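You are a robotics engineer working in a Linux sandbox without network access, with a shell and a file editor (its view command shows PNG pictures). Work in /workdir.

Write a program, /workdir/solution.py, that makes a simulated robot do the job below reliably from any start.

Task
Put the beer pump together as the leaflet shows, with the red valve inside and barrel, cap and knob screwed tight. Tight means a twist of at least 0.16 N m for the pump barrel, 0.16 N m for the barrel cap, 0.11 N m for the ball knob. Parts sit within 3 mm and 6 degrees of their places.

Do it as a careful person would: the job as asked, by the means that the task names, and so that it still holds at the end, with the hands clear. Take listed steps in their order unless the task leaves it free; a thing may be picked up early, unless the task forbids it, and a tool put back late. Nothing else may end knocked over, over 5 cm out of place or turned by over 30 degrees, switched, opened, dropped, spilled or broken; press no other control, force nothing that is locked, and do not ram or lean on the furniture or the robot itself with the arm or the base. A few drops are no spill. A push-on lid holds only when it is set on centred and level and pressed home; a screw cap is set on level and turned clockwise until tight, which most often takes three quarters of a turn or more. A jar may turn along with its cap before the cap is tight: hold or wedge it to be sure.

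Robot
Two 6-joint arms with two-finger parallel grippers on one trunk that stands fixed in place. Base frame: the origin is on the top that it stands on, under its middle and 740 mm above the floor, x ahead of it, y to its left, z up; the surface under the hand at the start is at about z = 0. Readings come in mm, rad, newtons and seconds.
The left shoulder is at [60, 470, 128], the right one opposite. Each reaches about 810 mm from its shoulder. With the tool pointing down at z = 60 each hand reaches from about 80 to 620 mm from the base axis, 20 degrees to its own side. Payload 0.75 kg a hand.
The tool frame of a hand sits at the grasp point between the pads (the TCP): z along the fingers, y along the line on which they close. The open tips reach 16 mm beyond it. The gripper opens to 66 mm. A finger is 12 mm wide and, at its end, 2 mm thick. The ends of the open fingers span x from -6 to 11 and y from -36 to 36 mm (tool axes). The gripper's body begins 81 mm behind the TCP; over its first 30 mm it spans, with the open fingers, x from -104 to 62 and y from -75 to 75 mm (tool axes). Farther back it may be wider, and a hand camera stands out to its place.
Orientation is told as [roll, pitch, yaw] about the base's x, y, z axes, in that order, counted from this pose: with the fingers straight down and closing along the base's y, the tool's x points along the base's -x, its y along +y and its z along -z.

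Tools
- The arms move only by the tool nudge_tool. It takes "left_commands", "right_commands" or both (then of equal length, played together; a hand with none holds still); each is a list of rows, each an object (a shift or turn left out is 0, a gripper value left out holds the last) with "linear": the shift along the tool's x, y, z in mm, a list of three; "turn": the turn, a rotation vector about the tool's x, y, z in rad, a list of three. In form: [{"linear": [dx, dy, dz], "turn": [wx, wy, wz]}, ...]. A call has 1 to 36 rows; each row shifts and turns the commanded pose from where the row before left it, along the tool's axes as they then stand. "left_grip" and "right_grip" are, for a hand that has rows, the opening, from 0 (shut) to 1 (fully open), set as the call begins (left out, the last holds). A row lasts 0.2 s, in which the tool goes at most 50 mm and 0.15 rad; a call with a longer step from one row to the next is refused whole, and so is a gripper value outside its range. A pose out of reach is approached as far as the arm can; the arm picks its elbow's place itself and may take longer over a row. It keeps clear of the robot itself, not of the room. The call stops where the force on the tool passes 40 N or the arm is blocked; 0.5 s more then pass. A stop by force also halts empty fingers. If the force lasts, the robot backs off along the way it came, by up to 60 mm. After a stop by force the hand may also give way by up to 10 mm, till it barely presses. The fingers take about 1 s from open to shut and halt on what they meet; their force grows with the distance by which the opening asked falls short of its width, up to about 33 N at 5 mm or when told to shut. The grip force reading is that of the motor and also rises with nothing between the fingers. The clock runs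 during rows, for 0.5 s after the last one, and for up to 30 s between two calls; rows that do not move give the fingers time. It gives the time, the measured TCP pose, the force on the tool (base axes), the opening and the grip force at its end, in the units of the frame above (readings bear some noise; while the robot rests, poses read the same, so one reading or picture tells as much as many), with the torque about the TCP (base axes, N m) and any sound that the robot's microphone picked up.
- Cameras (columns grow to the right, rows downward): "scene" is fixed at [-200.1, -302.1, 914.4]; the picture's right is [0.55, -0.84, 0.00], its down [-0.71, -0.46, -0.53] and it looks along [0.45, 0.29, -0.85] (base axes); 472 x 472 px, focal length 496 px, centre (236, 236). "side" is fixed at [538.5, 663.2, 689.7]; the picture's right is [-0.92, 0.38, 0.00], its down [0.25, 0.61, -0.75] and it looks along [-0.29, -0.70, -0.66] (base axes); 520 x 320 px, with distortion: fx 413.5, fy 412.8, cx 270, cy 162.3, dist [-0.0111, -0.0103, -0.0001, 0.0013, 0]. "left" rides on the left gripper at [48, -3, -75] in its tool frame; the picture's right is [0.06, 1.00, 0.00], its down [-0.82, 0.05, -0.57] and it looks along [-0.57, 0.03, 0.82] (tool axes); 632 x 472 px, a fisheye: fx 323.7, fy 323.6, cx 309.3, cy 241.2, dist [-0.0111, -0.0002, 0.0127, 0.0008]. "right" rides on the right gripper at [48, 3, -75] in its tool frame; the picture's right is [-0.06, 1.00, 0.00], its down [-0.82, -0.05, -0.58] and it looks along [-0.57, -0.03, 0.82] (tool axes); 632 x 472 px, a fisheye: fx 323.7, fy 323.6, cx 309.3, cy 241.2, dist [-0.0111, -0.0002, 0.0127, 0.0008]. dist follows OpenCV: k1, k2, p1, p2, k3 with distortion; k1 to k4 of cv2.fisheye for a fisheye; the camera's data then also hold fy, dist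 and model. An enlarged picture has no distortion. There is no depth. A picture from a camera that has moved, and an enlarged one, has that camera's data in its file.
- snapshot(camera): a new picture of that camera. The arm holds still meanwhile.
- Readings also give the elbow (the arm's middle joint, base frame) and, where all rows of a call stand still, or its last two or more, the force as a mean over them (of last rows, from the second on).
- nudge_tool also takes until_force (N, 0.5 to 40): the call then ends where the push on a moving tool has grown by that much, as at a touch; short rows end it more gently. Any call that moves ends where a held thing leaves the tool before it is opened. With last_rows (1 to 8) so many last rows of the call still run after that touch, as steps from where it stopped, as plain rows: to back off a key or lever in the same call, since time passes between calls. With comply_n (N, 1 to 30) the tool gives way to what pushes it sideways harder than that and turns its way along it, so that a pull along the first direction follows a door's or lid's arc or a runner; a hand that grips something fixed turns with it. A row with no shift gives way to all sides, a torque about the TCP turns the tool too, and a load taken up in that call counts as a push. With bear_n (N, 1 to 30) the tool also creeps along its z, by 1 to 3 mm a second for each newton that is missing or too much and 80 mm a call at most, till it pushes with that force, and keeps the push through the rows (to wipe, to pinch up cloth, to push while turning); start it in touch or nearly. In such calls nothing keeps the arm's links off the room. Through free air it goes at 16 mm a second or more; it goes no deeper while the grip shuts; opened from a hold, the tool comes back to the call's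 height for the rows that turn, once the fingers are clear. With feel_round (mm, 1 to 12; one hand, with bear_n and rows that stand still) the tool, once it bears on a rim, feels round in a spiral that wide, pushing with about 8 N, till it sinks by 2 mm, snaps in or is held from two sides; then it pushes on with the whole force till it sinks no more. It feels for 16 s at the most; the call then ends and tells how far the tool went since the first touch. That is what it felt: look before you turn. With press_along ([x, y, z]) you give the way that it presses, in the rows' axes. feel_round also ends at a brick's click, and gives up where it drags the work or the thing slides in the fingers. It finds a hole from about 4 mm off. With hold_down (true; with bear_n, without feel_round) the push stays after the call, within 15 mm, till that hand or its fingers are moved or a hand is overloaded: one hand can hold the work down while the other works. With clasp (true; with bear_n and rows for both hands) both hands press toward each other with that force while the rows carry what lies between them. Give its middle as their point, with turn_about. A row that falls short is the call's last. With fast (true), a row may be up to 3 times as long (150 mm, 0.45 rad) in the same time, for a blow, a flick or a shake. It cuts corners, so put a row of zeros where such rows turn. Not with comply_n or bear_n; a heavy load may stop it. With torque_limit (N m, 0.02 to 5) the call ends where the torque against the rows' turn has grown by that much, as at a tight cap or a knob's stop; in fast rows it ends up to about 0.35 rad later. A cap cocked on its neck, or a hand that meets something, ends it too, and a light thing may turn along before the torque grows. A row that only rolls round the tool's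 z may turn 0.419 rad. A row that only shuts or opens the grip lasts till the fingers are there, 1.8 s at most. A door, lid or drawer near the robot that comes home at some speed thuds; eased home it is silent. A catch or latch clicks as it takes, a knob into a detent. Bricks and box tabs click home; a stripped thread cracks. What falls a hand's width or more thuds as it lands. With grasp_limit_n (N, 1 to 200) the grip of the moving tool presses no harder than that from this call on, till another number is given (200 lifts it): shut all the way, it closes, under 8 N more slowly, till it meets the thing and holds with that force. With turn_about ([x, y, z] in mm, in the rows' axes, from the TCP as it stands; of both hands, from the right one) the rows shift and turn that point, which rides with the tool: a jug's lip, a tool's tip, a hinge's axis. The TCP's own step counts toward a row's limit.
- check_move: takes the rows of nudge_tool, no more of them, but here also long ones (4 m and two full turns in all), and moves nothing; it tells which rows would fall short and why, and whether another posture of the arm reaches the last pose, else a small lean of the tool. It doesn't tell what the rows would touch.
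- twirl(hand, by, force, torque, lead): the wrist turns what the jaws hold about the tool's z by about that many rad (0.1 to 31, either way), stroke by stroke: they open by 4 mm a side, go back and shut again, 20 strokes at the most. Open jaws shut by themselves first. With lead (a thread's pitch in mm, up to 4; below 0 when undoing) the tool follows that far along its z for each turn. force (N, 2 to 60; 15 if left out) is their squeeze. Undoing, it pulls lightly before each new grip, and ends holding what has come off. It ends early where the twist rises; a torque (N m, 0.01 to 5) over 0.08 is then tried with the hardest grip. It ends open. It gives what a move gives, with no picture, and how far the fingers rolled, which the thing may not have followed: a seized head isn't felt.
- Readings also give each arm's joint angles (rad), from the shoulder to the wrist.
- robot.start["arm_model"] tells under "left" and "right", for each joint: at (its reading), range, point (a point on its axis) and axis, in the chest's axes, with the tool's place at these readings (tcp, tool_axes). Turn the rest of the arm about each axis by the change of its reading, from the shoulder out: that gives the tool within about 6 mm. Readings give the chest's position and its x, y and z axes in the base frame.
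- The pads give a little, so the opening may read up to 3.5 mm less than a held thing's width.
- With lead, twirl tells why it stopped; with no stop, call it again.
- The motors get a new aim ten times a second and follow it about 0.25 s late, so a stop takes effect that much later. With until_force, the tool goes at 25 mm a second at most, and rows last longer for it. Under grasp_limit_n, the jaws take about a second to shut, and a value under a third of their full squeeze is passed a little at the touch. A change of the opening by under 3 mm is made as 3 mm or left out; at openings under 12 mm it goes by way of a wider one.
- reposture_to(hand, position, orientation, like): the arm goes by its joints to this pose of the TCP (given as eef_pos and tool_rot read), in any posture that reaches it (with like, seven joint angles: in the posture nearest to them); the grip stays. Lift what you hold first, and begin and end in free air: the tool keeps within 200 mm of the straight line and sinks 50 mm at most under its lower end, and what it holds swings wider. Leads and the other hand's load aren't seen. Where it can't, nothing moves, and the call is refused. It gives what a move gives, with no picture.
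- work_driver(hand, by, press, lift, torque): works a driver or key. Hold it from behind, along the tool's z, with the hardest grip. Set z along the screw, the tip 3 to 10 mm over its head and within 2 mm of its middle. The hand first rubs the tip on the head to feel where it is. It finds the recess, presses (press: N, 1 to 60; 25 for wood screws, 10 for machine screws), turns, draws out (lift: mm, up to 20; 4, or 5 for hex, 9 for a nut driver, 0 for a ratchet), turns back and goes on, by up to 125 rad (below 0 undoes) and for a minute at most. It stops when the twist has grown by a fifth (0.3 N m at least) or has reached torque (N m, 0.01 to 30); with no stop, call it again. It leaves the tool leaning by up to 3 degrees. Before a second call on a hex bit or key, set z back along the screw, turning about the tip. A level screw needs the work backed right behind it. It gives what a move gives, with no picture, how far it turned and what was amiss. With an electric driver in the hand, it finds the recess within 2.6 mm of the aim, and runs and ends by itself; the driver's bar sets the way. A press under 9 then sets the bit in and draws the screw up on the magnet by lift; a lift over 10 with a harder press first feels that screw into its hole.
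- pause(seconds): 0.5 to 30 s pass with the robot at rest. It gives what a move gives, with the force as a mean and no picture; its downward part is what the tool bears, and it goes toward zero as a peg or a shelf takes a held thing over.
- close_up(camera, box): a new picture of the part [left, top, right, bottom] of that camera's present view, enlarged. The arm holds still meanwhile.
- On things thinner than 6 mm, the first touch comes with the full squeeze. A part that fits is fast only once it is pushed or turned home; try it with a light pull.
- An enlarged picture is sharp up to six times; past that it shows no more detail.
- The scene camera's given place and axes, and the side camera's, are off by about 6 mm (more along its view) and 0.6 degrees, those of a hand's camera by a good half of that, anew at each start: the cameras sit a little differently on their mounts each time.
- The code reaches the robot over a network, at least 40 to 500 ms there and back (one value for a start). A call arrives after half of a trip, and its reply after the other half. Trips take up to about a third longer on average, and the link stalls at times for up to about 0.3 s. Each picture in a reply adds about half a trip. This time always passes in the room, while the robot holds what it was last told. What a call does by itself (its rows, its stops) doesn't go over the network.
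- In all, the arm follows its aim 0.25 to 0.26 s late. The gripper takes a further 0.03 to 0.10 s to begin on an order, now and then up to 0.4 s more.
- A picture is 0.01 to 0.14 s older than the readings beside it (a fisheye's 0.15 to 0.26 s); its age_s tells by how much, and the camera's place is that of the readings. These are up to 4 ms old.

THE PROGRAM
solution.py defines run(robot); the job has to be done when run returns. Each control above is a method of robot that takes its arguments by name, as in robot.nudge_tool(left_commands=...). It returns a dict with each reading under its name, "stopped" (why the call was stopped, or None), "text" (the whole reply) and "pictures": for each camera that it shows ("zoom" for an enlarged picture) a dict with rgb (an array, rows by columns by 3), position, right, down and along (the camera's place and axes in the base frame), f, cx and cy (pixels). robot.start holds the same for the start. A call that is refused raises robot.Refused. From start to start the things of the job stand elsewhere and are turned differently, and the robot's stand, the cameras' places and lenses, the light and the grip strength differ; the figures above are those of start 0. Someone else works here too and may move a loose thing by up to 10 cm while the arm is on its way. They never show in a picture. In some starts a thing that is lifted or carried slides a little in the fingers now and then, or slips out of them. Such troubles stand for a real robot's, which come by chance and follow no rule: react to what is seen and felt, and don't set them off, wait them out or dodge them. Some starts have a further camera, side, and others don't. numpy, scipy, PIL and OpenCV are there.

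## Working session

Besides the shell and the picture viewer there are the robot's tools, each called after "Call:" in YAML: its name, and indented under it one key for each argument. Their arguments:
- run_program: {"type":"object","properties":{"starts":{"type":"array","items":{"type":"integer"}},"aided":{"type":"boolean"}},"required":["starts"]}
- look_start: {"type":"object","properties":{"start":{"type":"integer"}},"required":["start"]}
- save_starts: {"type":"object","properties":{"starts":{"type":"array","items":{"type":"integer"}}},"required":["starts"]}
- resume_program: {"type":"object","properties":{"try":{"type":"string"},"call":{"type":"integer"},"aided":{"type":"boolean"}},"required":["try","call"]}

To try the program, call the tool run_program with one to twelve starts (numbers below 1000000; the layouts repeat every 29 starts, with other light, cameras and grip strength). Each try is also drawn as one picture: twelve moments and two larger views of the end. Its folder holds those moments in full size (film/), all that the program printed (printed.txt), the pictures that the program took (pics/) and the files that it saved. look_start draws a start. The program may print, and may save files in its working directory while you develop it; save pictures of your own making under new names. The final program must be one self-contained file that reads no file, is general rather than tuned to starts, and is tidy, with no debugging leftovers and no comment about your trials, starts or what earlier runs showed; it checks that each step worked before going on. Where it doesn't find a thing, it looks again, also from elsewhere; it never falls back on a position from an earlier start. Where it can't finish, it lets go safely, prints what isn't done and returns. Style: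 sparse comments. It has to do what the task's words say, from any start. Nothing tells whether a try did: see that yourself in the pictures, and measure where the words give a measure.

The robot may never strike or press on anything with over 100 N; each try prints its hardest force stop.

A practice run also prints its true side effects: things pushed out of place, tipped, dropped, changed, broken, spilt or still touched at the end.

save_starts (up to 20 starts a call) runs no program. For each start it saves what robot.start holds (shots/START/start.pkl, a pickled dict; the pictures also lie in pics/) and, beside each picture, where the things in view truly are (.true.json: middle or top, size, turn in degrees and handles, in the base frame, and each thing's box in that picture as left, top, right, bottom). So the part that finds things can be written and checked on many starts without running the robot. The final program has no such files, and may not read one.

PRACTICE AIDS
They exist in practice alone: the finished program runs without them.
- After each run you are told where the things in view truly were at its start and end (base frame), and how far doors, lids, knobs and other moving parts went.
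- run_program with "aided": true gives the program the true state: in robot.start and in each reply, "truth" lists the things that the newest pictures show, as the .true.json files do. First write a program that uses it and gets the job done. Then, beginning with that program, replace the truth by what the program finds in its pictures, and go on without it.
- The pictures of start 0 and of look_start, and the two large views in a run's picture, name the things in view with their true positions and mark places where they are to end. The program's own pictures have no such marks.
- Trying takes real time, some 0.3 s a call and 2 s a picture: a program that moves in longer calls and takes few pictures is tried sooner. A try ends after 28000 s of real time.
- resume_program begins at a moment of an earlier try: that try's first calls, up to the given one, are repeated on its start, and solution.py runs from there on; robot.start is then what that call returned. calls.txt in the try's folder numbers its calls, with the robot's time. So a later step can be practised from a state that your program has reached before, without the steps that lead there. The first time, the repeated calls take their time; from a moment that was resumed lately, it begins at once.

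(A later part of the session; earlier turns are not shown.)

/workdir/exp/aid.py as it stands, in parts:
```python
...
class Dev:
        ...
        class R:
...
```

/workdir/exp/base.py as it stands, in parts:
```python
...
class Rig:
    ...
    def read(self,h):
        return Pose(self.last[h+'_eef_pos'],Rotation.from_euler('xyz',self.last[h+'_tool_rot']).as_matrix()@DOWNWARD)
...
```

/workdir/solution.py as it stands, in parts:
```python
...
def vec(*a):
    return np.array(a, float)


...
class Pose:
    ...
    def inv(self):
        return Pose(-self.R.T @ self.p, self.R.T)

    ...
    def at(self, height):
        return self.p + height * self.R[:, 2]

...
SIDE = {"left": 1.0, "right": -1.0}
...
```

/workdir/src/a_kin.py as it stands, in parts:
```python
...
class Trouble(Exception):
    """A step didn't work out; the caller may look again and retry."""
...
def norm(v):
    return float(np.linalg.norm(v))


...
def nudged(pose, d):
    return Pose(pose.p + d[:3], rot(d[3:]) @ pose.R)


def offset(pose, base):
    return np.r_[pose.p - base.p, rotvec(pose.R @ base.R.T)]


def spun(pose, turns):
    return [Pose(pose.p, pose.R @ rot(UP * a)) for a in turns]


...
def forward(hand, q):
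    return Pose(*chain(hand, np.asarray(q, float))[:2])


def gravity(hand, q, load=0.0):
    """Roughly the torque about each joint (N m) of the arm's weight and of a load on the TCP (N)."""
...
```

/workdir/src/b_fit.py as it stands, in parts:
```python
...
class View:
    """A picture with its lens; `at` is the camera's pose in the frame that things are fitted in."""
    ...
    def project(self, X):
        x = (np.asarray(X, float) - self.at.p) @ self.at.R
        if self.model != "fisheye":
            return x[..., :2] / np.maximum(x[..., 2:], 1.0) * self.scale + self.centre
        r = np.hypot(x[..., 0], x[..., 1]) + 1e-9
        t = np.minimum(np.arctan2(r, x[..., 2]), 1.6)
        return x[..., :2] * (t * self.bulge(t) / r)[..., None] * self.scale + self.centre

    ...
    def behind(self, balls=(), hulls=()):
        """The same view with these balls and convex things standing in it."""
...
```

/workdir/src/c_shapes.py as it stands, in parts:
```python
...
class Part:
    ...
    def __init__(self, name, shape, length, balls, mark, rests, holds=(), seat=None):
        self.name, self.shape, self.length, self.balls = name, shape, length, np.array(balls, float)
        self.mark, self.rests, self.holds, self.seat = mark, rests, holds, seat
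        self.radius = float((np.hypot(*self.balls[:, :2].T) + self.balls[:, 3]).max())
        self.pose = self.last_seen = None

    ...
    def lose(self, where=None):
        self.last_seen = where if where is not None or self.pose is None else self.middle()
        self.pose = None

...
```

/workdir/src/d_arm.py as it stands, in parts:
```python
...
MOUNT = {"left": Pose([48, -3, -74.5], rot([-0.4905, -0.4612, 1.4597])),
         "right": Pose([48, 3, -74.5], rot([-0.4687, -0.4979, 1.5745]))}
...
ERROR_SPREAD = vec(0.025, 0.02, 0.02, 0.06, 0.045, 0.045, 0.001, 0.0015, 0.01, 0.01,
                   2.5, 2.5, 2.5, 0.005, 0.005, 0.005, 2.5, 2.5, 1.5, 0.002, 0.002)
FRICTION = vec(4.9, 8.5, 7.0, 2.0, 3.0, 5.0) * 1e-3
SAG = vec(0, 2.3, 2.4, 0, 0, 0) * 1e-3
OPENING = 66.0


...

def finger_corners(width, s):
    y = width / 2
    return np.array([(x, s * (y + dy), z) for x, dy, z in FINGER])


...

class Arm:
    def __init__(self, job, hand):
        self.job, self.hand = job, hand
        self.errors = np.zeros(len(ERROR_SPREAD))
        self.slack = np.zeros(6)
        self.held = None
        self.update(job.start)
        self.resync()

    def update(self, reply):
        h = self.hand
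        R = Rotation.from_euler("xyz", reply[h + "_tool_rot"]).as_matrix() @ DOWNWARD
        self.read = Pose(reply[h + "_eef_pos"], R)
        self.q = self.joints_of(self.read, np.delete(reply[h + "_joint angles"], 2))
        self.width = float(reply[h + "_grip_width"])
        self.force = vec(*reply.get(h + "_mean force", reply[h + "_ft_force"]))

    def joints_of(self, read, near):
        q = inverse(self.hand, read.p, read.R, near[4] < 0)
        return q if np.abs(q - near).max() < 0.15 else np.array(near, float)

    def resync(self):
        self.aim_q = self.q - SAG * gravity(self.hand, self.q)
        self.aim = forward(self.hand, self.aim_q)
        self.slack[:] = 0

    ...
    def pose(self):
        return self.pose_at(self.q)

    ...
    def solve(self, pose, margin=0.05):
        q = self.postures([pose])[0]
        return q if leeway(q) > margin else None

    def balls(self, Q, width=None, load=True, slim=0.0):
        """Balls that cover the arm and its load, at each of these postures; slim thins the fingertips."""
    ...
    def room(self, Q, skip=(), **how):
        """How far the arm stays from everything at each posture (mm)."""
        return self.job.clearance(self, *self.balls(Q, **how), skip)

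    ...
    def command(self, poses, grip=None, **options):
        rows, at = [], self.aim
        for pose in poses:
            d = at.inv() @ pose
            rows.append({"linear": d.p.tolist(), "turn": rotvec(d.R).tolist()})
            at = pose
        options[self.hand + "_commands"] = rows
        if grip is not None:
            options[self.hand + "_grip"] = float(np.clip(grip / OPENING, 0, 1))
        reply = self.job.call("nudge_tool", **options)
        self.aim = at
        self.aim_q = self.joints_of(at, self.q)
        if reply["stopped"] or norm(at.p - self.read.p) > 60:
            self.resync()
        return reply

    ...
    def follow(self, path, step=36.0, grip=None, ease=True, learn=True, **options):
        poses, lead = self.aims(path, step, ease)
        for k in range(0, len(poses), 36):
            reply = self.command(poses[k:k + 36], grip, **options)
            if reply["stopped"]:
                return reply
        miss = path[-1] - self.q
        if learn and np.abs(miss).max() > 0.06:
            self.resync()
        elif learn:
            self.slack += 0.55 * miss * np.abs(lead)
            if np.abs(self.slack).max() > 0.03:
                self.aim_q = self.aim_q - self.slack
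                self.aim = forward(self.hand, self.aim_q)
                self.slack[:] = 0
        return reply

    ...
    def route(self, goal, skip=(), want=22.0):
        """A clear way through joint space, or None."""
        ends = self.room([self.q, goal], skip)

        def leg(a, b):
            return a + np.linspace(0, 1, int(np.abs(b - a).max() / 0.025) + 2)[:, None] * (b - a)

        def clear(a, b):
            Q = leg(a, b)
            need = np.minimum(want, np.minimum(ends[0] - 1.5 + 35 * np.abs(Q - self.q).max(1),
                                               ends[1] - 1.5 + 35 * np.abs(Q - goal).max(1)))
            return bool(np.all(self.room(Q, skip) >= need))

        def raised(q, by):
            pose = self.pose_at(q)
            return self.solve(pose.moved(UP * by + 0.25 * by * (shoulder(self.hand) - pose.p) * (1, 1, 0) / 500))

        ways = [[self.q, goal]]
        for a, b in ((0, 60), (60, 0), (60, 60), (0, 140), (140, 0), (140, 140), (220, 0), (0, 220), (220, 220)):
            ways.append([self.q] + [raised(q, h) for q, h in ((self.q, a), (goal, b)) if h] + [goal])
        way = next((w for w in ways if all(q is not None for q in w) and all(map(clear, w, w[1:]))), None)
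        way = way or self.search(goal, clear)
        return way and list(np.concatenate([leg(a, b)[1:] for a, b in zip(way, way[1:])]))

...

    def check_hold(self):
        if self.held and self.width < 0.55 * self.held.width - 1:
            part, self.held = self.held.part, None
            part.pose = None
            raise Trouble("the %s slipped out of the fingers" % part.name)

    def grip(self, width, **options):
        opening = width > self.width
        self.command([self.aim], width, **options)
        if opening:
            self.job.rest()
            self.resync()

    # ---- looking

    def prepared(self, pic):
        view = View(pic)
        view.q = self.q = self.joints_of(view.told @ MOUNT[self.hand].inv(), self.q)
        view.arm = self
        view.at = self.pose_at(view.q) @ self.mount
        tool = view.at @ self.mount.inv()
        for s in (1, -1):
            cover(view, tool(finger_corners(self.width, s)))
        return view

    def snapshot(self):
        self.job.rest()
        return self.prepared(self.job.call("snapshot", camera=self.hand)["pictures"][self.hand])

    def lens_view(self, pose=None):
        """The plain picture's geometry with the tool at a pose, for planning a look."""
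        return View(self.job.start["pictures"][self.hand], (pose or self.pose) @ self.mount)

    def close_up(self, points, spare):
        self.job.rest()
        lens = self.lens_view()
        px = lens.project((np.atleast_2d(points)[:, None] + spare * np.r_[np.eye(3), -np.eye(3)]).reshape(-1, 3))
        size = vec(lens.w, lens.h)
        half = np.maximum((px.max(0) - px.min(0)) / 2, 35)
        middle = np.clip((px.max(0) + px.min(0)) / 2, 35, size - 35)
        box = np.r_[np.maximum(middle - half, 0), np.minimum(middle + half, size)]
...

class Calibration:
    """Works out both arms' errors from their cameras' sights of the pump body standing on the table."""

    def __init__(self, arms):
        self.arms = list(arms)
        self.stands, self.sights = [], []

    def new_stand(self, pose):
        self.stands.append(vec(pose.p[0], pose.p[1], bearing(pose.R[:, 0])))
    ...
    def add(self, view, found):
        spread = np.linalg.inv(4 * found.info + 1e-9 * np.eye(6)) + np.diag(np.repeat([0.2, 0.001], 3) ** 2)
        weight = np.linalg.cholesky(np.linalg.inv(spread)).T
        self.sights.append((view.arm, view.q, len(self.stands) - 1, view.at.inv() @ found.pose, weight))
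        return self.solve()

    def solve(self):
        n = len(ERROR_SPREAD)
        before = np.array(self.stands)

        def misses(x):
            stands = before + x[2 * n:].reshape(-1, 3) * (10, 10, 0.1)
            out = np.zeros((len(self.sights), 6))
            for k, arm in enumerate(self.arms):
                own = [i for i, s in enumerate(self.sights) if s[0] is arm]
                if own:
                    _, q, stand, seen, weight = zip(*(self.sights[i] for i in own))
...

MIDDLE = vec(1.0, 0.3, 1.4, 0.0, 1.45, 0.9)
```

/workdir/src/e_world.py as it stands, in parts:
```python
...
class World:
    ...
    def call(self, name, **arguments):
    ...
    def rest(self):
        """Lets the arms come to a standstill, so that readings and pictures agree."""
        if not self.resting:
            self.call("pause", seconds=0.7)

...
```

View /workdir/v/a.png

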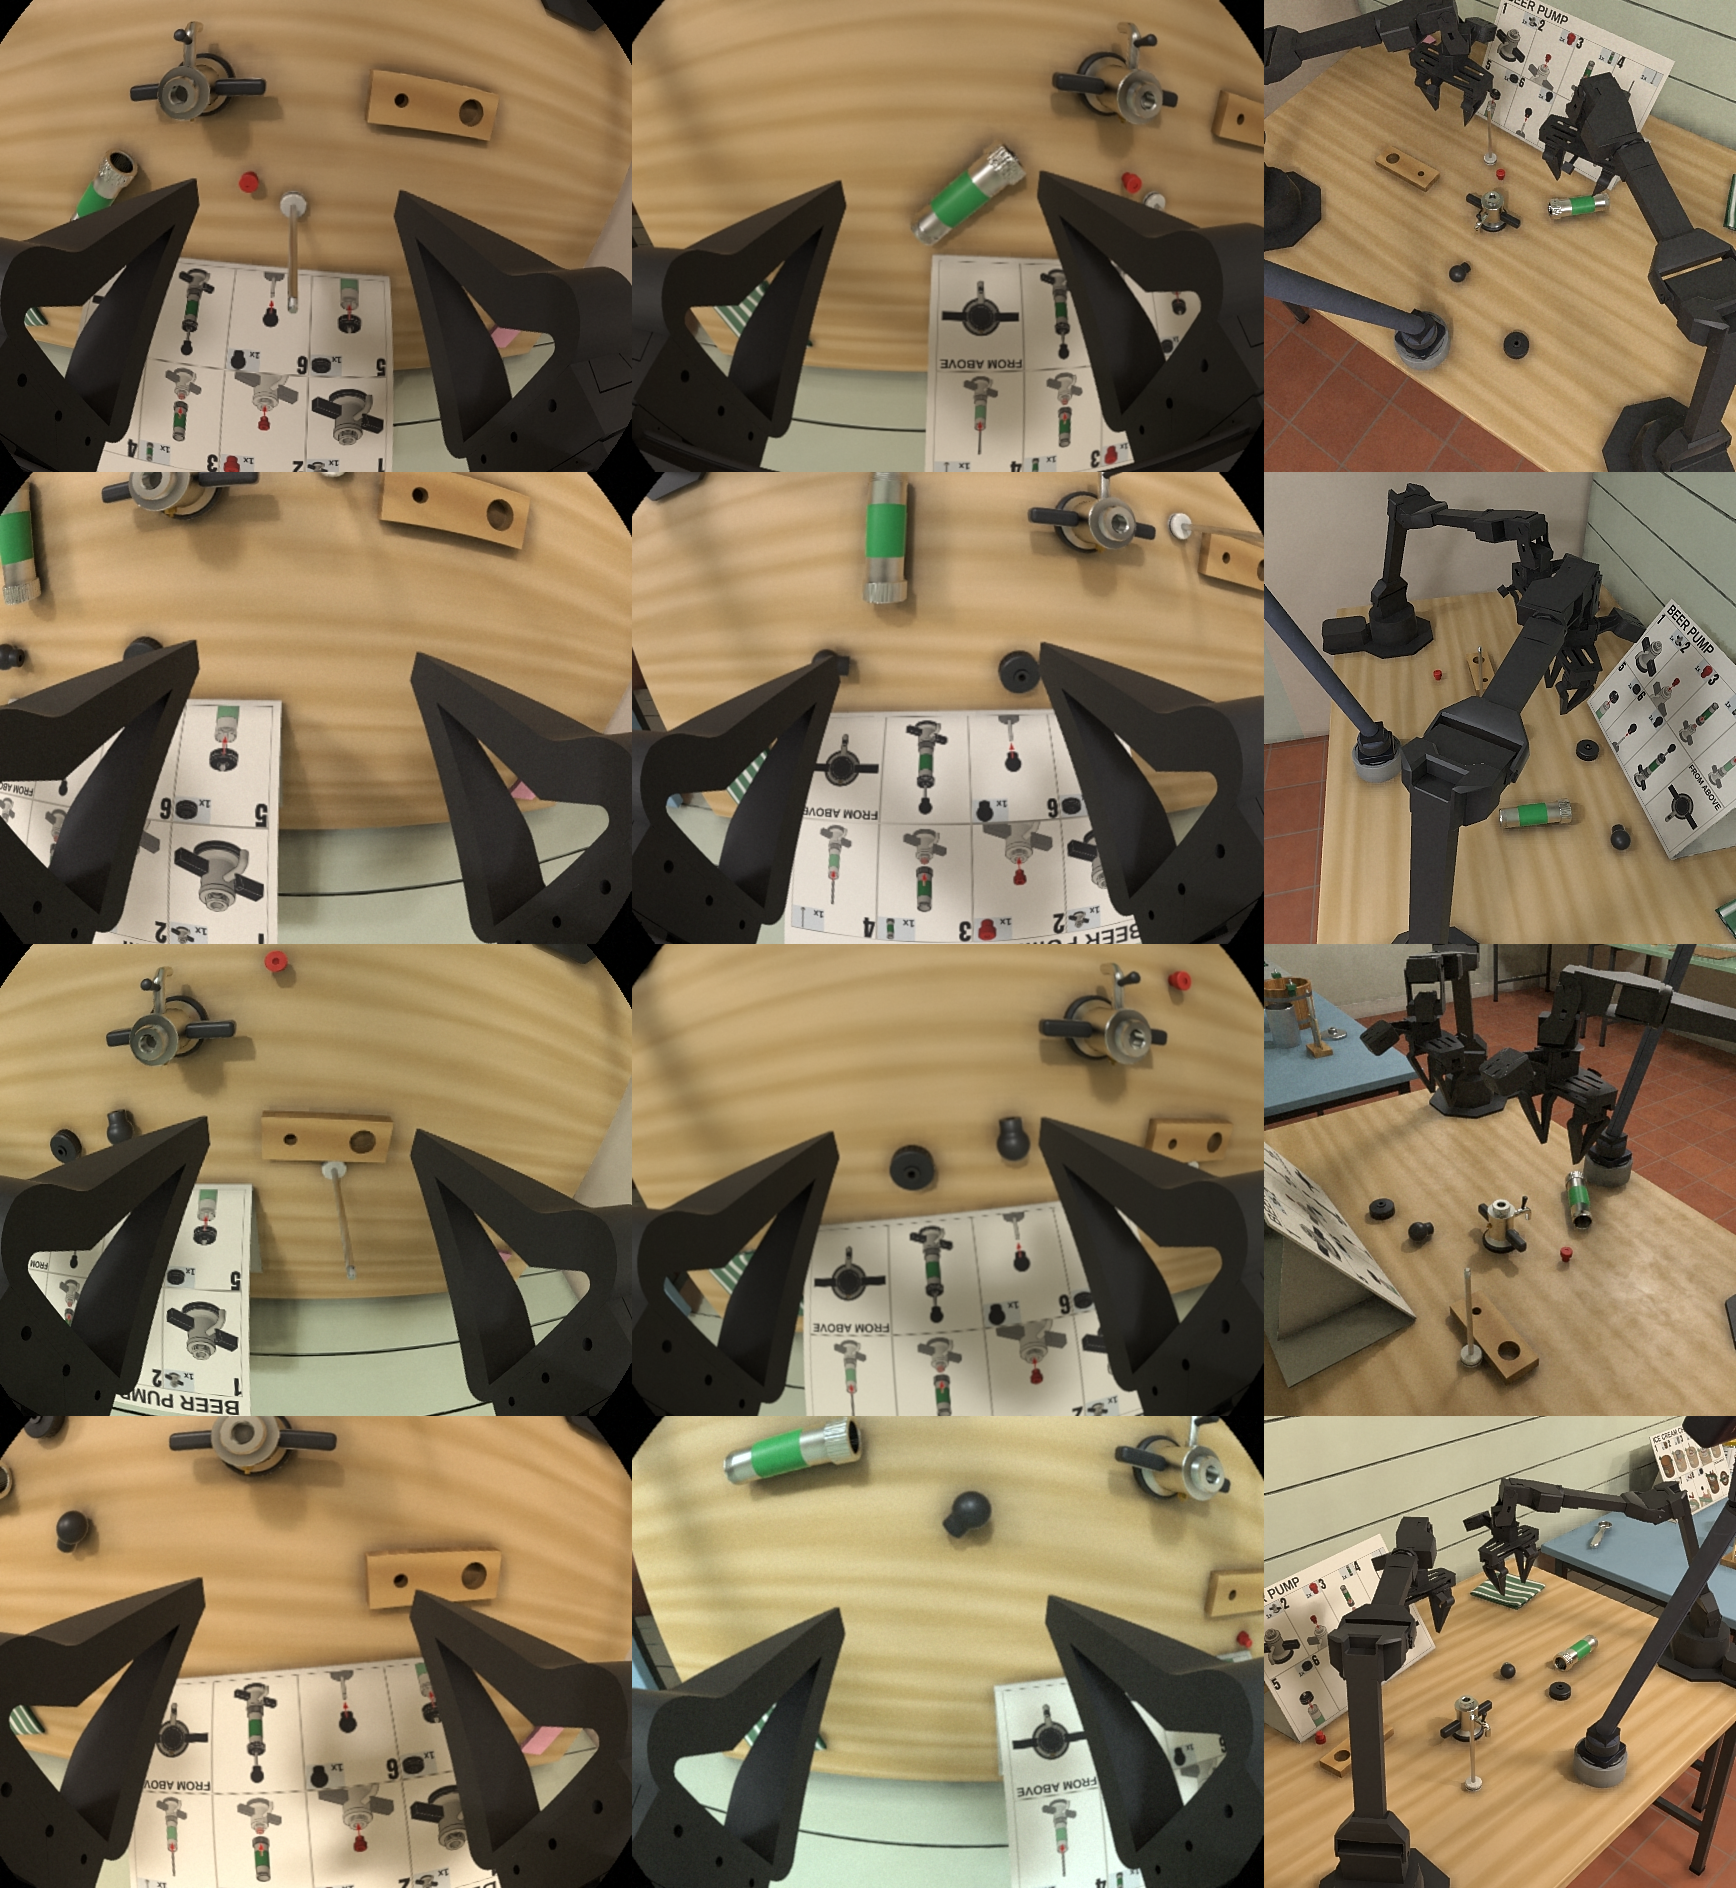

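```bash
cd /workdir && sed -n '/^def make_parts/,$p' old/src1/c_shapes.py && python - <<'E'
import re
s=open('src/d_arm.py').read()
s=s.replace('''FRICTION = vec(4.9, 8.5, 7.0, 2.0, 3.0, 5.0) * 1e-3
SAG = vec(0, 2.3, 2.4, 0, 0, 0) * 1e-3
OPENING = 66.0
''','''# How far the joints trail their aims: by friction (rad), under the arm's weight and under a push (rad per N m).
FRICTION = vec(4.9, 8.5, 7.0, 2.0, 3.0, 5.0) * 1e-3
SAG = vec(0, 2.3, 2.4, 0, 0, 0) * 1e-3
GIVE = vec(18, 4, 4, 28, 13, 70) * 1e-3
MIDDLE = vec(1.0, 0.3, 1.4, 0.0, 1.45, 0.9)
OPENING = 66.0
FINGER = vec((-4, -1.5, 18), (8.5, -1.5, 18), (-4, 4, 18), (8.5, 4, 18), (-13, -1.5, -8), (13, -1.5, -8),
             (-17, -1.5, -82), (19, -1.5, -82), (-17, 42, -46), (19, 42, -46), (-17, 42, -82), (19, 42, -82))
''')
a=s.index('def finger_corners'); b=s.index('class Arm:')
s=s[:a]+s[b:]
s=s.replace('''

MIDDLE = vec(1.0, 0.3, 1.4, 0.0, 1.45, 0.9)
''','',1) if s.rstrip().endswith('0.9)') and False else s
s=s[:s.rindex('\n\nMIDDLE = ')]
s=s.replace("self.job, self.hand = job, hand","self.world, self.hand = world, hand").replace("def __init__(self, job, hand)","def __init__(self, world, hand)").replace("self.update(job.start)","self.update(world.start)").replace("self.job.","self.world.")
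s=s.replace('''        self.force = vec(*reply.get(h + "_mean force", reply[h + "_ft_force"]))
''','''        self.twist = -float(reply[h + "_wrist_torque"] @ self.read.z)
''')
s=s.replace('''        self.aim_q = self.q - SAG * gravity(self.hand, self.q)
        self.aim = forward(self.hand, self.aim_q)
''','''        self.aim = forward(self.hand, self.q - SAG * gravity(self.hand, self.q))
''')
s=s.replace('''        self.aim_q = self.joints_of(at, self.q)
''','')
s=s.replace('''                self.aim_q = self.aim_q - self.slack
                self.aim = forward(self.hand, self.aim_q)
''','''                self.aim = forward(self.hand, self.joints_of(self.aim, self.q) - self.slack)
''')
a=s.index('        ways = [[self.q, goal]]'); b=s.index('        way = next((w for w in ways')
s=s[:a]+'''        # Longer trips go high, over whatever may have been moved since it was seen.
        X, radii = self.balls([self.q, goal])
        far = norm((X[0, 0] - X[1, 0])[:2]) > 70
        rises = [np.maximum(top - (X[..., 2] - radii).min(1), 0) for top in (205, 130, 70) if far]
        rises += [(0, 0), (0, 60), (60, 0), (60, 60), (0, 140), (140, 0), (140, 140), (220, 0), (0, 220), (220, 220)]
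        ways = ([self.q] + [raised(q, h) for q, h in zip((self.q, goal), both) if h] + [goal] for both in rises)
'''+s[b:]
a=s.index('    def check_hold'); b=s.index('class Calibration')
s=s[:a]+'''    def check_hold(self):
        if self.held and self.width < min(0.5 * self.held.width, self.held.width - 6.5):
            part, self.held = self.held.part, None
            part.lose(self.pose.p)
            raise Trouble("the %s slipped out of the fingers" % part.name)

    def grip(self, width):
        opening = width > self.width
        self.command([self.aim], width)
        self.world.rest()
        if opening:
            self.resync()

    def press(self, force):
        """Bears straight down with about that force on what the tool touches."""
        own = gravity(self.hand, self.q)
        aim = forward(self.hand, self.q - SAG * own + GIVE * (gravity(self.hand, self.q, force) - own))
        self.command([nudged(self.aim, offset(aim, self.aim) * k / 3) for k in (1, 2, 3)])

    def roll(self, by, rate, **options):
        """Rolls the tool, clockwise if it points down. Tells whether it was stopped."""
        rows = int(np.ceil(abs(by) / rate))
        for k in range(0, rows, 36):
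            if self.command(spun(self.aim, np.arange(1, min(rows - k, 36) + 1) * by / rows), **options)["stopped"]:
                return True
        return False

    @property
    def rolled(self):
        return -SIDE[self.hand] * self.q[5]

    # ---- looking

    def view_of(self, pic):
        view = View(pic)
        view.arm = self
        view.q = self.q = self.joints_of(view.told @ MOUNT[self.hand].inv(), self.q)
        view.at = self.pose @ self.mount
        fingers = [self.pose((FINGER + (0, self.width / 2, 0)) * (1, s, 1)) for s in (1, -1)]
        return view.behind(self.world.robot_balls(self), fingers)

    def snapshot(self):
        self.world.rest()
        return self.view_of(self.world.call("snapshot", camera=self.hand)["pictures"][self.hand])

    def close_up(self, balls, spare):
        self.world.rest()
        lens = View(self.world.start["pictures"][self.hand], self.pose @ self.mount)
        px = lens.project(balls[:, None, :3] + (balls[:, None, 3:] + spare) * np.r_[lens.at.R.T[:2], -lens.at.R.T[:2]])
        low, high, size = px.min((0, 1)), px.max((0, 1)), vec(lens.w, lens.h)
        middle, half = np.clip((low + high) / 2, 35, size - 35), np.maximum((high - low) / 2, 35)
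        box = [int(x) for x in np.r_[np.maximum(middle - half, 0), np.minimum(middle + half, size)]]
        return self.view_of(self.world.call("close_up", camera=self.hand, box=box)["pictures"]["zoom"])


'''+s[b:]
s=s.replace('''        self.sights.append((view.arm, view.q, len(self.stands) - 1, view.at.inv() @ found.pose, weight))
        return self.solve()
''','''        self.sights.append((view.arm, view.q, len(self.stands) - 1, view.at.inv() @ found.pose, weight))

    def count(self, arm):
        return sum(sight[0] is arm for sight in self.sights)
''')
s=s.replace('''    def solve(self):
        n = len(ERROR_SPREAD)''','''    def solve(self):
        """Updates the arms and the body's stands; tells how badly each sight disagrees."""
        n = len(ERROR_SPREAD)''')
open('src/d_arm.py','w').write(s)
E
grep -n "aim_q\|\.force" src/*.py; tail -30 src/d_arm.py; tail -60 runs/030_start0/texts.txt | cut -c1-250 | head -40; grep -n "STOP" runs/02[1-9]_start0/trace.txt | cut -c1-330 | head
```

```text
def make_parts():
    wings = [(0, s * y, 34, 13) for y in (31, 45, 58) for s in (1, -1)]
    tap = [(-36, 0, 54, 9), (-58, 0, 48, 13), (-63, 0, 36, 8), (-50, 0, 73, 11), (27, 0, 52, 8)]
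    rim = [(*(13 * heading(a)[:2]), 10, 14) for a in np.arange(6) * np.pi / 3]
    return (Part("pump body", body_shape(), 84, [(0, 0, 4, 36), (0, 0, 36, 26), (0, 0, 64, 27)] + wings + tap,
                 [(0, 0)], [(67, 48, 3)]),
            Part("check valve", valve_shape(), 23, [(0, 0, 6, 9), (0, 0, 16, 12.5)],
                 [(0, 0), (np.pi, 23), (1.28, 6.4), (np.pi / 2, 10.5)], [(18, 21, 11), (17, 21, 9)]),
            Part("pump barrel", barrel_shape(), 130, [(0, 0, 12, 25)] + column(34, 117, 22, 6),
                 [(0, 0), (1.6, 22.6), (np.pi, 130)], [(108, 37, 0), (75, 38, 2), (55, 38, 2)]),
            Part("pump plunger", plunger_shape(), 176, [(0, 0, 7, 17)] + column(24, 172, 7, 15),
                 [(0, 0), (1.64, 16.2)], [(140, 8, 0), (100, 8, 10), (60, 8, 8)]),
            Part("barrel cap", cap_shape(), 23, [(0, 0, 12, 13)] + rim,
                 [(0, 0), (np.pi, 23), (np.pi / 2, 24)], [(9, 48, 8), (9, 48, 4)]),
            Part("ball knob", knob_shape(), 45, [(0, 0, 27.2, 18), (0, 0, 8, 14)],
                 [(0, 0), (1.36, 11.6)], [(27.2, 35, 2), (27.2, 35, 5)]))
src/g_handling.py:120:        print("place", grip.part.name, (arm.pose @ grip.pose).p - face.p, arm.force)
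        before = np.array(self.stands)

        def misses(x):
            stands = before + x[2 * n:].reshape(-1, 3) * (10, 10, 0.1)
            out = np.zeros((len(self.sights), 6))
            for k, arm in enumerate(self.arms):
                own = [i for i, s in enumerate(self.sights) if s[0] is arm]
                if own:
                    _, q, stand, seen, weight = zip(*(self.sights[i] for i in own))
                    p, R = true_cameras(arm.hand, x[k * n:k * n + n] * ERROR_SPREAD, np.array(q))
                    at = stands[list(stand)]
                    shift = p + np.einsum("nij,nj->ni", R, [s.p for s in seen]) - at * (1, 1, 0)
                    turn = rotvec(R @ np.array([s.R for s in seen]) @ about(2, -at[:, 2]))
                    out[own] = np.einsum("nij,nj->ni", np.array(weight), np.c_[shift, turn])
            return out

        def residuals(x):
            m = misses(x)
            m = m / (1 + (m * m).sum(1, keepdims=True) / 60) ** 0.3
            # The tool's place is read nearly right in the middle of the work space.
            level = [(foot(a.hand, e) @ forward(a.hand, true_joints(a.hand, e, q))).p - forward(a.hand, q).p
                     for a, e, q in zip(self.arms, x[:2 * n].reshape(2, n) * ERROR_SPREAD, [MIDDLE] * 2)]
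            return np.r_[m.ravel(), x[:2 * n], 0.1 * x[2 * n:], np.ravel(level) / 7]

        start = np.r_[np.concatenate([a.errors / ERROR_SPREAD for a in self.arms]), np.zeros(before.size)]
        x = least_squares(residuals, start, method="lm", max_nfev=15 * len(start)).x
        for k, arm in enumerate(self.arms):
            arm.errors = x[k * n:k * n + n] * ERROR_SPREAD
        self.stands = list(before + x[2 * n:].reshape(-1, 3) * (10, 10, 0.1))
        return np.linalg.norm(misses(x), axis=1)
left_mean force: [0.37, -0.64, 0.03]
left_wrist_torque: [0.28, 0.03, -0.01]
left_grip_width: 46.3
left_gripper_force: 32.1
left_joint angles: [1.101, 0.051, 0.0, 1.595, -0.002, 1.484, -1.691]
left_elbow: [94.0, 404.0, 425.0]
right_eef_pos: [235.8, 88.1, 37.6]
right_tool_rot: [0.077, -1.124, 1.526]
right_ft_force: [-0.8, 0.1, -0.2]
right_mean force: [0.29, 0.61, -0.12]
right_wrist_torque: [-0.09, -0.06, -0.05]
right_grip_width: 15.7
right_gripper_force: 32.6
right_joint angles: [1.121, 0.59, 0.0, 1.806, 2.175, 0.541, -2.438]
right_elbow: [154.0, -275.0, 344.0]
chest position: [-0.1, 0.0, 128.2]
chest axes: [[1.0, 0.0, 0.0], [0.0, 1.0, 0.0], [0.0, 0.0, 1.0]]
#503 nudge_tool
clock: 899.1
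left_eef_pos: [230.4, 134.6, 202.6]
left_tool_rot: [0.01, 0.002, -2.792]
left_ft_force: [-1.2, -0.7, -0.6]
left_wrist_torque: [0.35, 0.15, 0.27]
left_grip_width: 46.3
left_gripper_force: 31.8
left_joint angles: [1.101, 0.051, 0.0, 1.595, -0.002, 1.485, -1.691]
left_elbow: [94.0, 404.0, 425.0]
right_eef_pos: [235.8, 88.1, 37.6]
right_tool_rot: [0.077, -1.124, 1.526]
right_ft_force: [0.0, 0.3, 0.8]
right_wrist_torque: [-0.16, -0.03, -0.14]
right_grip_width: 15.7
right_gripper_force: 32.5
right_joint angles: [1.121, 0.59, 0.0, 1.806, 2.175, 0.541, -2.438]
right_elbow: [154.0, -275.0, 344.0]
left joints allow a turn about the tool's z of: [1.222, -4.712]
chest position: [-0.1, 0.0, 128.2]
chest axes: [[1.0, 0.0, 0.0], [0.0, 1.0, 0.0], [0.0, 0.0, 1.0]]
#504 pause
clock: 901.2
runs/021_start0/trace.txt:75:231 nudge_tool torque_limit=0.18 left=20 t=454.9 | l p [230.6 140.8 179.5] z [-0.1  0.5] F [-0.3  2.   0.2] T [-0.16 -0.17 -0.17] w 36.4 STOP stopped in row 11 (left hand): the torque grew by the amount asked; the commanded pose is now the measured one
runs/025_start0/trace.txt:72:468 nudge_tool torque_limit=0.18 left=20 t=850.0 | l p [231.4 139.7 205.9] z [-0.2  0.1] F [0.1 0.6 1.3] T [-0.2  -0.02 -0.32] w 46.6 STOP stopped in row 18 (left hand): the torque grew by the amount asked; the commanded pose is now the measured one
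runs/029_start0/trace.txt:8:595 nudge_tool torque_limit=0.03 left=12 t=1173.5 | l p [227.3 140.3 289.8] z [-0.1  0. ] F [0.1 0.2 0.5] T [-0.06 -0.12 -0.13] w 31.1 STOP stopped in row 4 (left hand): the torque grew by the amount asked; the commanded pose is now the measured one
runs/029_start0/trace.txt:62:649 nudge_tool torque_limit=0.05 left=12 t=1231.6 | l p [226.1 140.2 269.9] z [ 0.6 -3.2] F [0.4 0.6 0.1] T [-0.03 -0.15 -0.09] w 27.2 STOP stopped in row 3 (left hand): the torque grew by the amount asked; the commanded pose is now the measured one
runs/029_start0/trace.txt:64:651 nudge_tool torque_limit=0.07 left=12 t=1233.5 | l p [226.1 140.4 269.9] z [ 0.6 -3.1] F [0.1 1.4 0.2] T [-0.01  0.   -0.09] w 27.2 STOP stopped in row 3 (left hand): the torque grew by the amount asked; the commanded pose is now the measured one
runs/029_start0/trace.txt:66:653 nudge_tool torque_limit=0.09 left=12 t=1235.6 | l p [226.1 140.5 269.9] z [ 0.6 -3.1] F [0.4 0.  0.2] T [-0.03 -0.06 -0.09] w 27.2 STOP stopped in row 3 (left hand): the torque grew by the amount asked; the commanded pose is now the measured one
runs/029_start0/trace.txt:68:655 nudge_tool torque_limit=0.11 left=12 t=1237.6 | l p [225.9 140.5 269.8] z [ 0.6 -3. ] F [-1.1  0.1 -0.6] T [-0.01 -0.09 -0.12] w 27.2 STOP stopped in row 3 (left hand): the torque grew by the amount asked; the commanded pose is now the measured one
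runs/029_start0/trace.txt:70:657 nudge_tool torque_limit=0.13 left=12 t=1239.6 | l p [225.7 140.6 269.8] z [ 0.5 -2.9] F [-2.4  0.1 -0.2] T [ 0.09 -0.11 -0.12] w 27.2 STOP stopped in row 4 (left hand): the torque grew by the amount asked; the commanded pose is now the measured one
runs/029_start0/trace.txt:87:674 nudge_tool torque_limit=0.05 left=12 t=1257.8 | l p [229.7 144.5 275.4] z [ 1.2 -3.3] F [-0.6  0.7 -0.3] T [-0.14 -0.09 -0.17] w 27.7 STOP stopped in row 3 (left hand): the torque grew by the amount asked; the commanded pose is now the measured one
runs/029_start0/trace.txt:89:676 nudge_tool torque_limit=0.07 left=12 t=1259.9 | l p [229.6 144.5 275.6] z [ 1.1 -3.4] F [-1.3  0.7 -2.3] T [-0.1  -0.11 -0.15] w 27.7 STOP stopped in row 4 (left hand): the torque grew by the amount asked; the commanded pose is now the measured one
```

```bash
cd /workdir && cat runs/021_start0/printed.txt | cut -c1-200 | head -60; echo; cat runs/025_start0/printed.txt | cut -c1-160 | head -50; cat runs/029_start0/printed.txt | cut -c1-200; cat runs/030_start0/printed.txt | cut -c1-200
```

```text
inspect pump barrel 0.68 [0.75 0.74 0.16]
pick pump barrel width 36.4 off [-0.79  0.52 -0.15] [-0.34  0.78 -0.76]
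held pump barrel ['0.74', '0.74', '0.60', '0.47'] [ 0.25 -0.39 -0.5 ] [-0.04 -0.    0.  ] width 36.4
  lower 21.5 [ 0.77  0.23 21.63] [ 0.25  0.47 -0.24]
  lower 17.0 [ 0.06 -0.14 16.33] [ 1.23 -2.58  0.16]
  lower 12.5 [-0.05  0.2  11.95] [-0.44  0.17 -0.35]
  lower 8.0 [0.23 0.54 6.74] [ 0.28 -1.56  0.29]
  lower 3.5 [0.03 0.54 6.62] [-0.94  2.78  7.04]
held pump barrel ['0.79', '0.79', '0.69', '0.51'] [ 0.94  0.06 -0.48] [-0.04 -0.    0.  ] width 36.4
barrel at [-0.25 -0.08  6.39]
[(1.07, 1.0), (1.31, 1.1)]
inspect pump body 0.84 [ 0.56  0.97 -0.14]
== checkpoint barrel_on call 202
q6 -0.33 [0.72 0.65 6.03] F [1.  0.1 8.4] Tz 0.09 B [ 0.01 -0.09  0.01] [-1.  -0.6  0.9] None
q6 -1.53 [1.32 0.35 5.77] F [0.2 0.6 4.7] Tz 0.08 B [-0.09 -0.1   0.11] [-0.9 -1.2  0.7] None
q6 -2.74 [ 1.43 -0.25  4.92] F [ 1.8 -0.1  6.7] Tz 0.10 B [-0.09  0.    0.21] [-0.7 -0.3  0. ] None
regrip 37.1
q6 1.65 [1.5  0.88 1.5 ] F [-0.2  1.7  0.1] Tz 0.10 B [ 0.01 -0.    0.21] [-0.5  0.2 -0.7] None
q6 0.45 [1.3  0.58 1.55] F [ 1.2 -1.1  1.3] Tz 0.14 B [-0.09  0.1   0.31] [-0.7  0.6  0. ] None
q6 -0.75 [1.2  0.48 1.24] F [ 0.3 -0.6  1.1] Tz 0.10 B [0.01 0.1  0.41] [-0.8  0.4 -0.1] None
q6 -1.95 [1.1  0.38 0.69] F [-1.2  0.2  0.1] Tz 0.08 B [ 0.1 -0.   0.2] [-0.8  0.9  0. ] None
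q6 -2.85 [0.8  0.77 0.38] F [ 0.8  0.8 -0.1] Tz 0.11 B [-0.   -0.01  0.1 ] [-0.9  0.1  1.1] None
regrip 37.3
q6 1.65 [ 1.31  0.49 -0.08] F [-0.6 -0.3  0.8] Tz 0.10 B [ 0.01 -0.    0.21] [-1.5  0.3  0.5] None
q6 0.45 [ 1.4   0.3  -0.15] F [0.6 0.5 0.5] Tz 0.12 B [ 0.01 -0.    0.21] [-0.5  1.6 -0.5] None
q6 -0.75 [ 1.4   0.6  -0.44] F [ 0.   0.8 -0.2] Tz 0.12 B [0.01 0.1  0.31] [-1.1  1.  -0.3] None
q6 -1.95 [ 1.3   0.69 -0.59] F [1.  1.2 0.2] Tz 0.10 B [0.   0.1  0.31] [-0.4  0.9  0.5] None
q6 -2.85 [ 1.    1.09 -1.1 ] F [-0.7  1.2 -0.8] Tz 0.10 B [-0.1  0.2  0.4] [-0.8  1.2 -0.5] None
regrip 37.3
q6 1.65 [ 1.49  1.4  -0.86] F [0.4 3.  0.7] Tz 0.08 B [-0.2  0.2  0.3] [-1.1  1.1  0.1] None
q6 0.46 [ 1.09  1.1  -1.11] F [ 0.3  0.7 -0.8] Tz 0.08 B [-0.39  0.4   0.51] [-0.4  0.9 -0.5] None
q6 -0.74 [ 1.38  1.3  -1.12] F [ 0.2 -1.7  0.3] Tz 0.26 B [-0.4  0.4  0.6] [-0.5  0.8  0.4] None
q6 -1.33 [ 0.99  0.8  -1.25] F [-0.3  2.   0.2] Tz -0.17 B [-0.59  0.2   0.41] [ 0.3  2.9 -0.1] stopped in row 11 (left hand): the torque grew by the amount asked; the commanded pose is now the measur
clock: 454.9 / left joints allow a turn about the tool's z of: [1.745, -4.363] / stopped in row 11 (left hand): the torque grew by the amount asked; the commanded pose is now the measured one
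{'name': 'pump barrel', 'centre': [232.0, 140.0, 137.0], 'size': [44.0, 44.0, 130.0], 'yaw': 177.0, 'tilt': 0, 'foot_top_z': [72.0, 203.0]}
== checkpoint barrel_tight call 235
q6 -1.33 [ 0.89  0.69 -1.24] F [-0.6 -0.5  0.1] Tz 0.45 B [-0.67  0.2   0.33] [-0.5  2.1  0.2] None
f: [1.571, -4.363]
q6 -1.37 [ 1.18  1.19 -1.24] F [-2.1  0.2  0.8] Tz 0.57 B [-1.06  0.51  0.64] [0.2 1.2 0.1] None
f: [1.571, -4.363]
q6 -1.41 [ 1.48  1.4  -1.25] F [-1.4  0.8  0.5] Tz 0.52 B [-1.29  0.49  0.53] [-0.1  1.9 -0.4] None
f: [1.571, -4.363]
q6 -1.45 [ 1.87  1.7  -1.24] F [ 0.4 -0.8  1.7] Tz 0.51 B [-1.26  0.5   0.44] [-1.3 -0.4 -0.6] None
f: [1.571, -4.538]
q6 -1.50 [ 2.76  1.8  -1.25] F [-0.3 -1.   3. ] Tz 0.46 B [-1.38  0.4   0.32] [-1.2 -2.   0. ] None
f: [1.396, -4.538]
q6 -1.54 [ 3.16  2.21 -1.25] F [1.7 1.  0.9] Tz 0.45 B [-1.39  0.49  0.32] [-1.  -0.7  0.5] None
f: [1.396, -4.538]
q6 -1.59 [ 3.55  2.51 -1.45] F [ 0.2  1.3 -0.3] Tz 0.08 B [-1.39  0.5   0.42] [ 1.   1.6 -1. ] None
f: [1.396, -4.538]
q6 -1.63 [ 3.94  2.61 -1.35] F [0.7 1.6 0. ] Tz 0.20 B [-1.41  0.58  0.41] [-0.7 -0.9  0.9] None
f: [1.396, -4.538]
q6 -1.67 [ 4.54  2.71 -1.16] F [ 2.4  0.5 -0.1] Tz 0.18 B [-1.4   0.59  0.41] [-0.8  0.4  0.2] None
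f: [1.222, -4.712]
q6 -1.71 [ 4.93  2.71 -1.06] F [2.3 0.9 0.2] Tz 0.24 B [-1.49  0.59  0.52] [-1.   0.9 -0.2] None
f: [1.222, -4.712]
q6 -1.75 [ 5.73  2.71 -1.07] F [ 1.9 -0.2  0.6] Tz 0.30 B [-1.49  0.59  0.52] [-0.9  0.6  0.5] None
f: [1.222, -4.712]
q6 -1.78 [ 6.22  3.11 -0.97] F [ 2.6  0.5 -0.7] Tz 0.36 B [-1.59  0.59  0.52] [-0.9 -0.8  0.5] None
f: [1.222, -4.712]

75 [-0.08  0.13 75.  ] [ 2.45 -4.61  2.13] 45.5
71 [-0.02  0.48 71.22] [ 1.89 -4.52  2.03] 45.5
67 [ 0.08  0.2  67.92] [ 1.98 -4.53  1.96] 45.5
63 [ 0.08  0.2  63.9 ] [ 1.98 -4.29  2.18] 45.5
59 [ 0.17  0.13 59.4 ] [ 1.99 -4.55  2.  ] 45.5
55 [ 0.36 -0.15 56.1 ] [ 2.23 -4.47  2.1 ] 45.5
51 [ 0.33  0.11 51.82] [ 2.2  -4.28  1.93] 45.5
40 [-0.49 -0.54 40.28] [ 2.21 -4.58  1.89] 45.5
30 [-0.23  0.62 29.61] [-0.35  0.9  -0.26] 45.5
20 [-0.48 -0.47 20.  ] [-0.08  0.31  0.48] 45.5
14 [-0.06 -0.42 13.59] [ 1.21 -1.42  1.32] 45.5
11 [ 0.43 -0.58 12.19] [-0.12  0.09  1.43] 45.5
8 [ 0.14 -0.41  8.78] [ 2.55 -4.96  1.3 ] 45.5
5 [ 0.57 -0.75  7.55] [ 1.13 -2.49  6.66] 45.5
{'name': 'barrel cap', 'centre': [231.0, 139.0, 208.0], 'size': [48.0, 48.0, 23.0], 'yaw': -16.0, 'tilt': 0, 'foot_top_z': [196.0, 219.0]}
[(0.89, 0.9), (1.32, 1.0), (1.35, 1.1)]
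inspect pump body 0.80 [-0.15  0.14 -0.13]
== checkpoint cap_on call 439
q6 -1.12 [-1.87 -1.05  7.06] F [-1.6  0.9  6.1] Tz 0.10 B [-0.02 -0.21 -0.01] [0.8 3.6 0.4] None
q6 -2.31 [-2.08  0.84  6.74] F [-3.3  1.9  4.8] Tz 0.10 B [ 0.09 -0.3  -0.01] [-0.8 -1.2  0.8] None
q6 -2.86 [-1.29  1.34  6.53] F [-1.9  2.   5.3] Tz 0.09 B [ 0.19 -0.3  -0.11] [-0.5 -1.4  0.9] None
regrip 45.4
q6 1.65 [-0.49  0.28  4.26] F [-2.3  1.5  1.1] Tz 0.06 B [ 0.21 -0.3  -0.1 ] [-1.2 -0.5  1.7] None
q6 0.45 [-0.6   0.48  4.11] F [-1.3  2.7  0.5] Tz 0.14 B [ 0.21 -0.3  -0.1 ] [-0.5 -0.3  1.9] None
q6 -0.75 [-0.6   0.78  3.72] F [-0.5  1.6  0.8] Tz 0.09 B [ 0.23 -0.29  0.01] [ 0.6 -0.1  2.1] None
q6 -1.96 [-0.01  0.88  3.17] F [-0.8  0.6 -0.4] Tz 0.05 B [ 0.21 -0.3   0.01] [-0.2 -0.2  1.8] None
q6 -2.84 [0.2  0.58 2.85] F [-1.   0.9 -0.1] Tz 0.10 B [ 0.21 -0.2   0.  ] [-0.1  0.6  1.7] None
regrip 45.9
q6 1.65 [-0.18 -0.51  2.77] F [-0.4  0.3  0. ] Tz 0.08 B [ 0.31 -0.29 -0.09] [-0.7  0.3  0.8] None
q6 0.45 [-0.6   0.4   2.33] F [-0.2 -0.2  1.5] Tz 0.11 B [ 0.3  -0.31 -0.1 ] [ 0.6 -0.5  1.1] None
q6 -0.75 [-0.12  0.9   1.93] F [-0.9  0.   0.1] Tz 0.10 B [ 0.31 -0.4  -0.1 ] [-0.3  0.7  1.2] None
q6 -1.95 [0.79 0.8  1.48] F [ 0.8 -1.6 -0.3] Tz 0.10 B [ 0.3  -0.31 -0.1 ] [-0.1  0.5  1.2] None
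q6 -2.85 [0.8  0.4  1.15] F [-1.   0.9 -0.7] Tz 0.07 B [ 0.32 -0.19  0.11] [-0.9  0.1  2.1] None
regrip 46.6
q6 1.66 [0.2  0.6  1.19] F [-1.4  0.6  0.3] Tz 0.12 B [ 0.42 -0.29 -0.09] [-0.4 -0.7  1. ] None
q6 0.46 [0.29 0.31 0.93] F [ 0.4 -2.2 -0.7] Tz 0.10 B [ 0.42 -0.29 -0.09] [-1.1  0.9  2.7] None
q6 -0.75 [0.19 0.31 0.62] F [-1.6  0.1  0.6] Tz 0.11 B [ 0.42 -0.19  0.01] [0.  0.8 1.5] None
q6 -1.71 [0.19 0.31 0.28] F [0.1 0.6 1.3] Tz -0.32 B [ 0.37 -0.21 -0.12] [ 1.3  0.9 -0.8] stopped in row 18 (left hand): the torque grew by the amount asked; th
clock: 850.0 / left joints allow a turn about the tool's z of: [1.222, -4.712] / stopped in row 18 (left hand): the torque grew by the amount asked; the command
{'name': 'barrel cap', 'centre': [232.0, 138.0, 202.0], 'size': [48.0, 48.0, 23.0], 'yaw': -16.0, 'tilt': 0, 'foot_top_z': [190.0, 213.0]}
== checkpoint cap_tight call 471
start rel 169.0 [97.0, 273.0] [262.0, 307.0] body 158.0 F [ 0.44 -2.    1.49] [-0.29  0.73 -0.28] w 31.3 3.8
  Tz [0.11 0.11 0.1  0.09 0.12] [ 0.11 -0.02]
  lim 0.03 stopped in row 4 (
  lim 0.05 None
  Tz [0.18 0.15 0.18 0.18 0.16 0.18 0.17] [0.17 0.01]
push rel 164.0 [94.0, 270.0] [259.0, 305.0] body 156.0 F [ 0.3 -2.6  1.3] [-0.3  5.4 -0.6] w 31.1 3.1
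  Tz [0.2  0.19 0.21 0.2  0.24 0.22 0.23] [ 0.21 -0.05]
push rel 159.0 [94.0, 271.0] [259.0, 305.0] body 149.0 F [ 1.9 -7.1 10.3] [-0.1  5.5 -0.6] w 31.1 2.9
  Tz [0.2  0.23 0.2  0.2  0.19 0.23 0.18] [ 0.2  -0.08]
push rel 155.0 [94.0, 271.0] [259.0, 305.0] body 143.0 F [  1.5 -10.   18.5] [-0.3  6.1 -1.3] w 31.0 2.9
  Tz [0.05 0.02 0.03 0.02 0.05 0.03 0.04] [ 0.03 -0.05]
  Tz [0.1  0.1  0.12 0.13 0.2  0.32 0.49] [ 0.23 -0.18]
deep rel 155.0 [94.0, 271.0] [259.0, 305.0] body 146.0 F [-0.9 -3.6  0. ] [-1.3  2.9  0.4] w 27.2 0.0
  lim 0.05 stopped in row 3 (
  lim 0.07 stopped in row 3 (
  lim 0.09 stopped in row 3 (
  lim 0.11 stopped in row 3 (
  lim 0.13 stopped in row 4 (
  Tz [0.24 0.29 0.11 0.07 0.16 0.19 0.16] [ 0.16 -0.18]
deeper rel 155.0 [96.0, 273.0] [260.0, 308.0] body 154.0 F [-1.1  5.4  2.8] [-1.7 -9.8  0.4] w 27.7 0.0
  lim 0.05 stopped in row 3 (
  lim 0.07 stopped in row 4 (
  lim 0.09 stopped in row 4 (
  lim 0.11 stopped in row 4 (
  lim 0.13 stopped in row 4 (
start lag [ -0.2 -14.6 -12.1   0.1   0.4  -5.2] tau [ 0.11 -0.29  0.01  0.03 -0.03 -0.19] F [-0.3  1.  -0.1] [231.3 139.8 205.8]
[ 0.   -0.38 -0.3  -0.   -0.    0.  ]
4 lag [-0.5 -4.3 -3.8  0.1  0.8 -5.5] tau [ 0.04 -2.11 -1.32  0.   -0.01 -0.17] F [-0.4  1.6  4.5] [231.2 139.7 205.7]
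8 lag [-0.5  6.2  4.4  0.1  1.3 -5.5] tau [-0.01 -5.02 -3.69 -0.04  0.05 -0.11] F [-0.4  1.4 12.6] [231.2 139.7 205.6]
12 lag [ 0.5 15.5 13.8 -1.5 -0.5 -8.4] tau [-0.04 -7.37 -6.02 -0.1  -0.09 -0.08] F [ 0.4 -0.1 19.8] [231.2 139.8 205.4]
16 lag [  1.8  24.8  20.9  -3.2   0.1 -12. ] tau [-0.06 -8.57 -6.74  0.09  0.05  0.15] F [-0.5  0.4 22.7] [231.3 140.  204.5]
20 lag [  1.4  28.1  28.2  -0.1   1.  -17.6] tau [ -0.34 -10.08  -8.44  -0.06  -0.34   0.17] F [ 1. -1. 27.] [231.9 139.8 201.4]
12 lag [  1.8   7.2  11.3  -0.2   0.4 -17.3] tau [-0.21 -5.94 -5.14 -0.04 -0.31  0.16] F [ 0.7 -1.2 16.1] [232.  139.9 201.5]
4 lag [  1.8 -13.9  -5.4  -0.2  -0.1 -17.3] tau [-0.28 -1.16 -1.01  0.02 -0.13  0.23] F [ 0.2 -0.2  2.9] [232.  139.9 201.6]
0 lag [  2.1 -23.2 -15.1  -0.4   1.7 -16.9] tau [-0.2   0.21 -0.02 -0.06 -0.03  0.22] F [ 0.3 -0.7 -0.1] [232.1 139.9 201.7]
(0, 0.012) lag [ 13.8 -23.4 -14.9  -0.4   1.7 -17.2] tau [-0.84  0.42 -0.13 -0.34 -0.15  0.22] F [ 2.3 -0.9 -0.2] [232.  139.8 201.7]
(0, -0.012) lag [ -9.8 -22.9 -15.4  -0.4   1.8 -16.8] tau [ 0.36  0.14 -0.22  0.3  -0.16  0.17] F [-0.7 -1.7  0.1] [232.1 140.  201.7]
(3, 0.012) lag [  4.3 -23.7 -14.5   6.7   0.  -17.3] tau [-0.47 -0.   -0.02 -0.28 -0.01  0.1 ] F [0.9 0.4 0. ] [231.9 140.  201.7]
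(3, -0.012) lag [  2.8 -22.5 -15.6 -12.6   2.6 -15.2] tau [ 0.32  0.17 -0.15  0.36 -0.13  0.2 ] F [-0.7 -1.6  0. ] [232.3 140.  201.8]
(4, 0.012) lag [  2.2 -23.2 -14.8  -0.2  11.4 -15.8] tau [-0.06 -0.08 -0.59  0.12 -0.81  0.16] F [ 0.4 -1.5 -0.8] [232.  140.3 201.8]
(4, -0.012) lag [  2.6 -22.4 -15.8  -0.6  -9.4 -15.4] tau [-0.13  0.41  0.71 -0.1   0.72  0.18] F [-0.6  0.8  0.1] [232.2 140.  201.8]
(5, 0.012) lag [  2.4 -21.9 -16.3  -0.5   2.7  -6.6] tau [-0.01  0.31  0.09 -0.11  0.12 -0.01] F [ 0.4 -0.6  0. ] [232.1 140.1 201.8]
(5, -0.012) lag [  1.6 -22.9 -15.    1.7   0.7 -30.6] tau [-0.03  0.58  0.12  0.15  0.07  0.27] F [ 0.1 -1.6 -0.3] [232.2 140.2 201.8]
```

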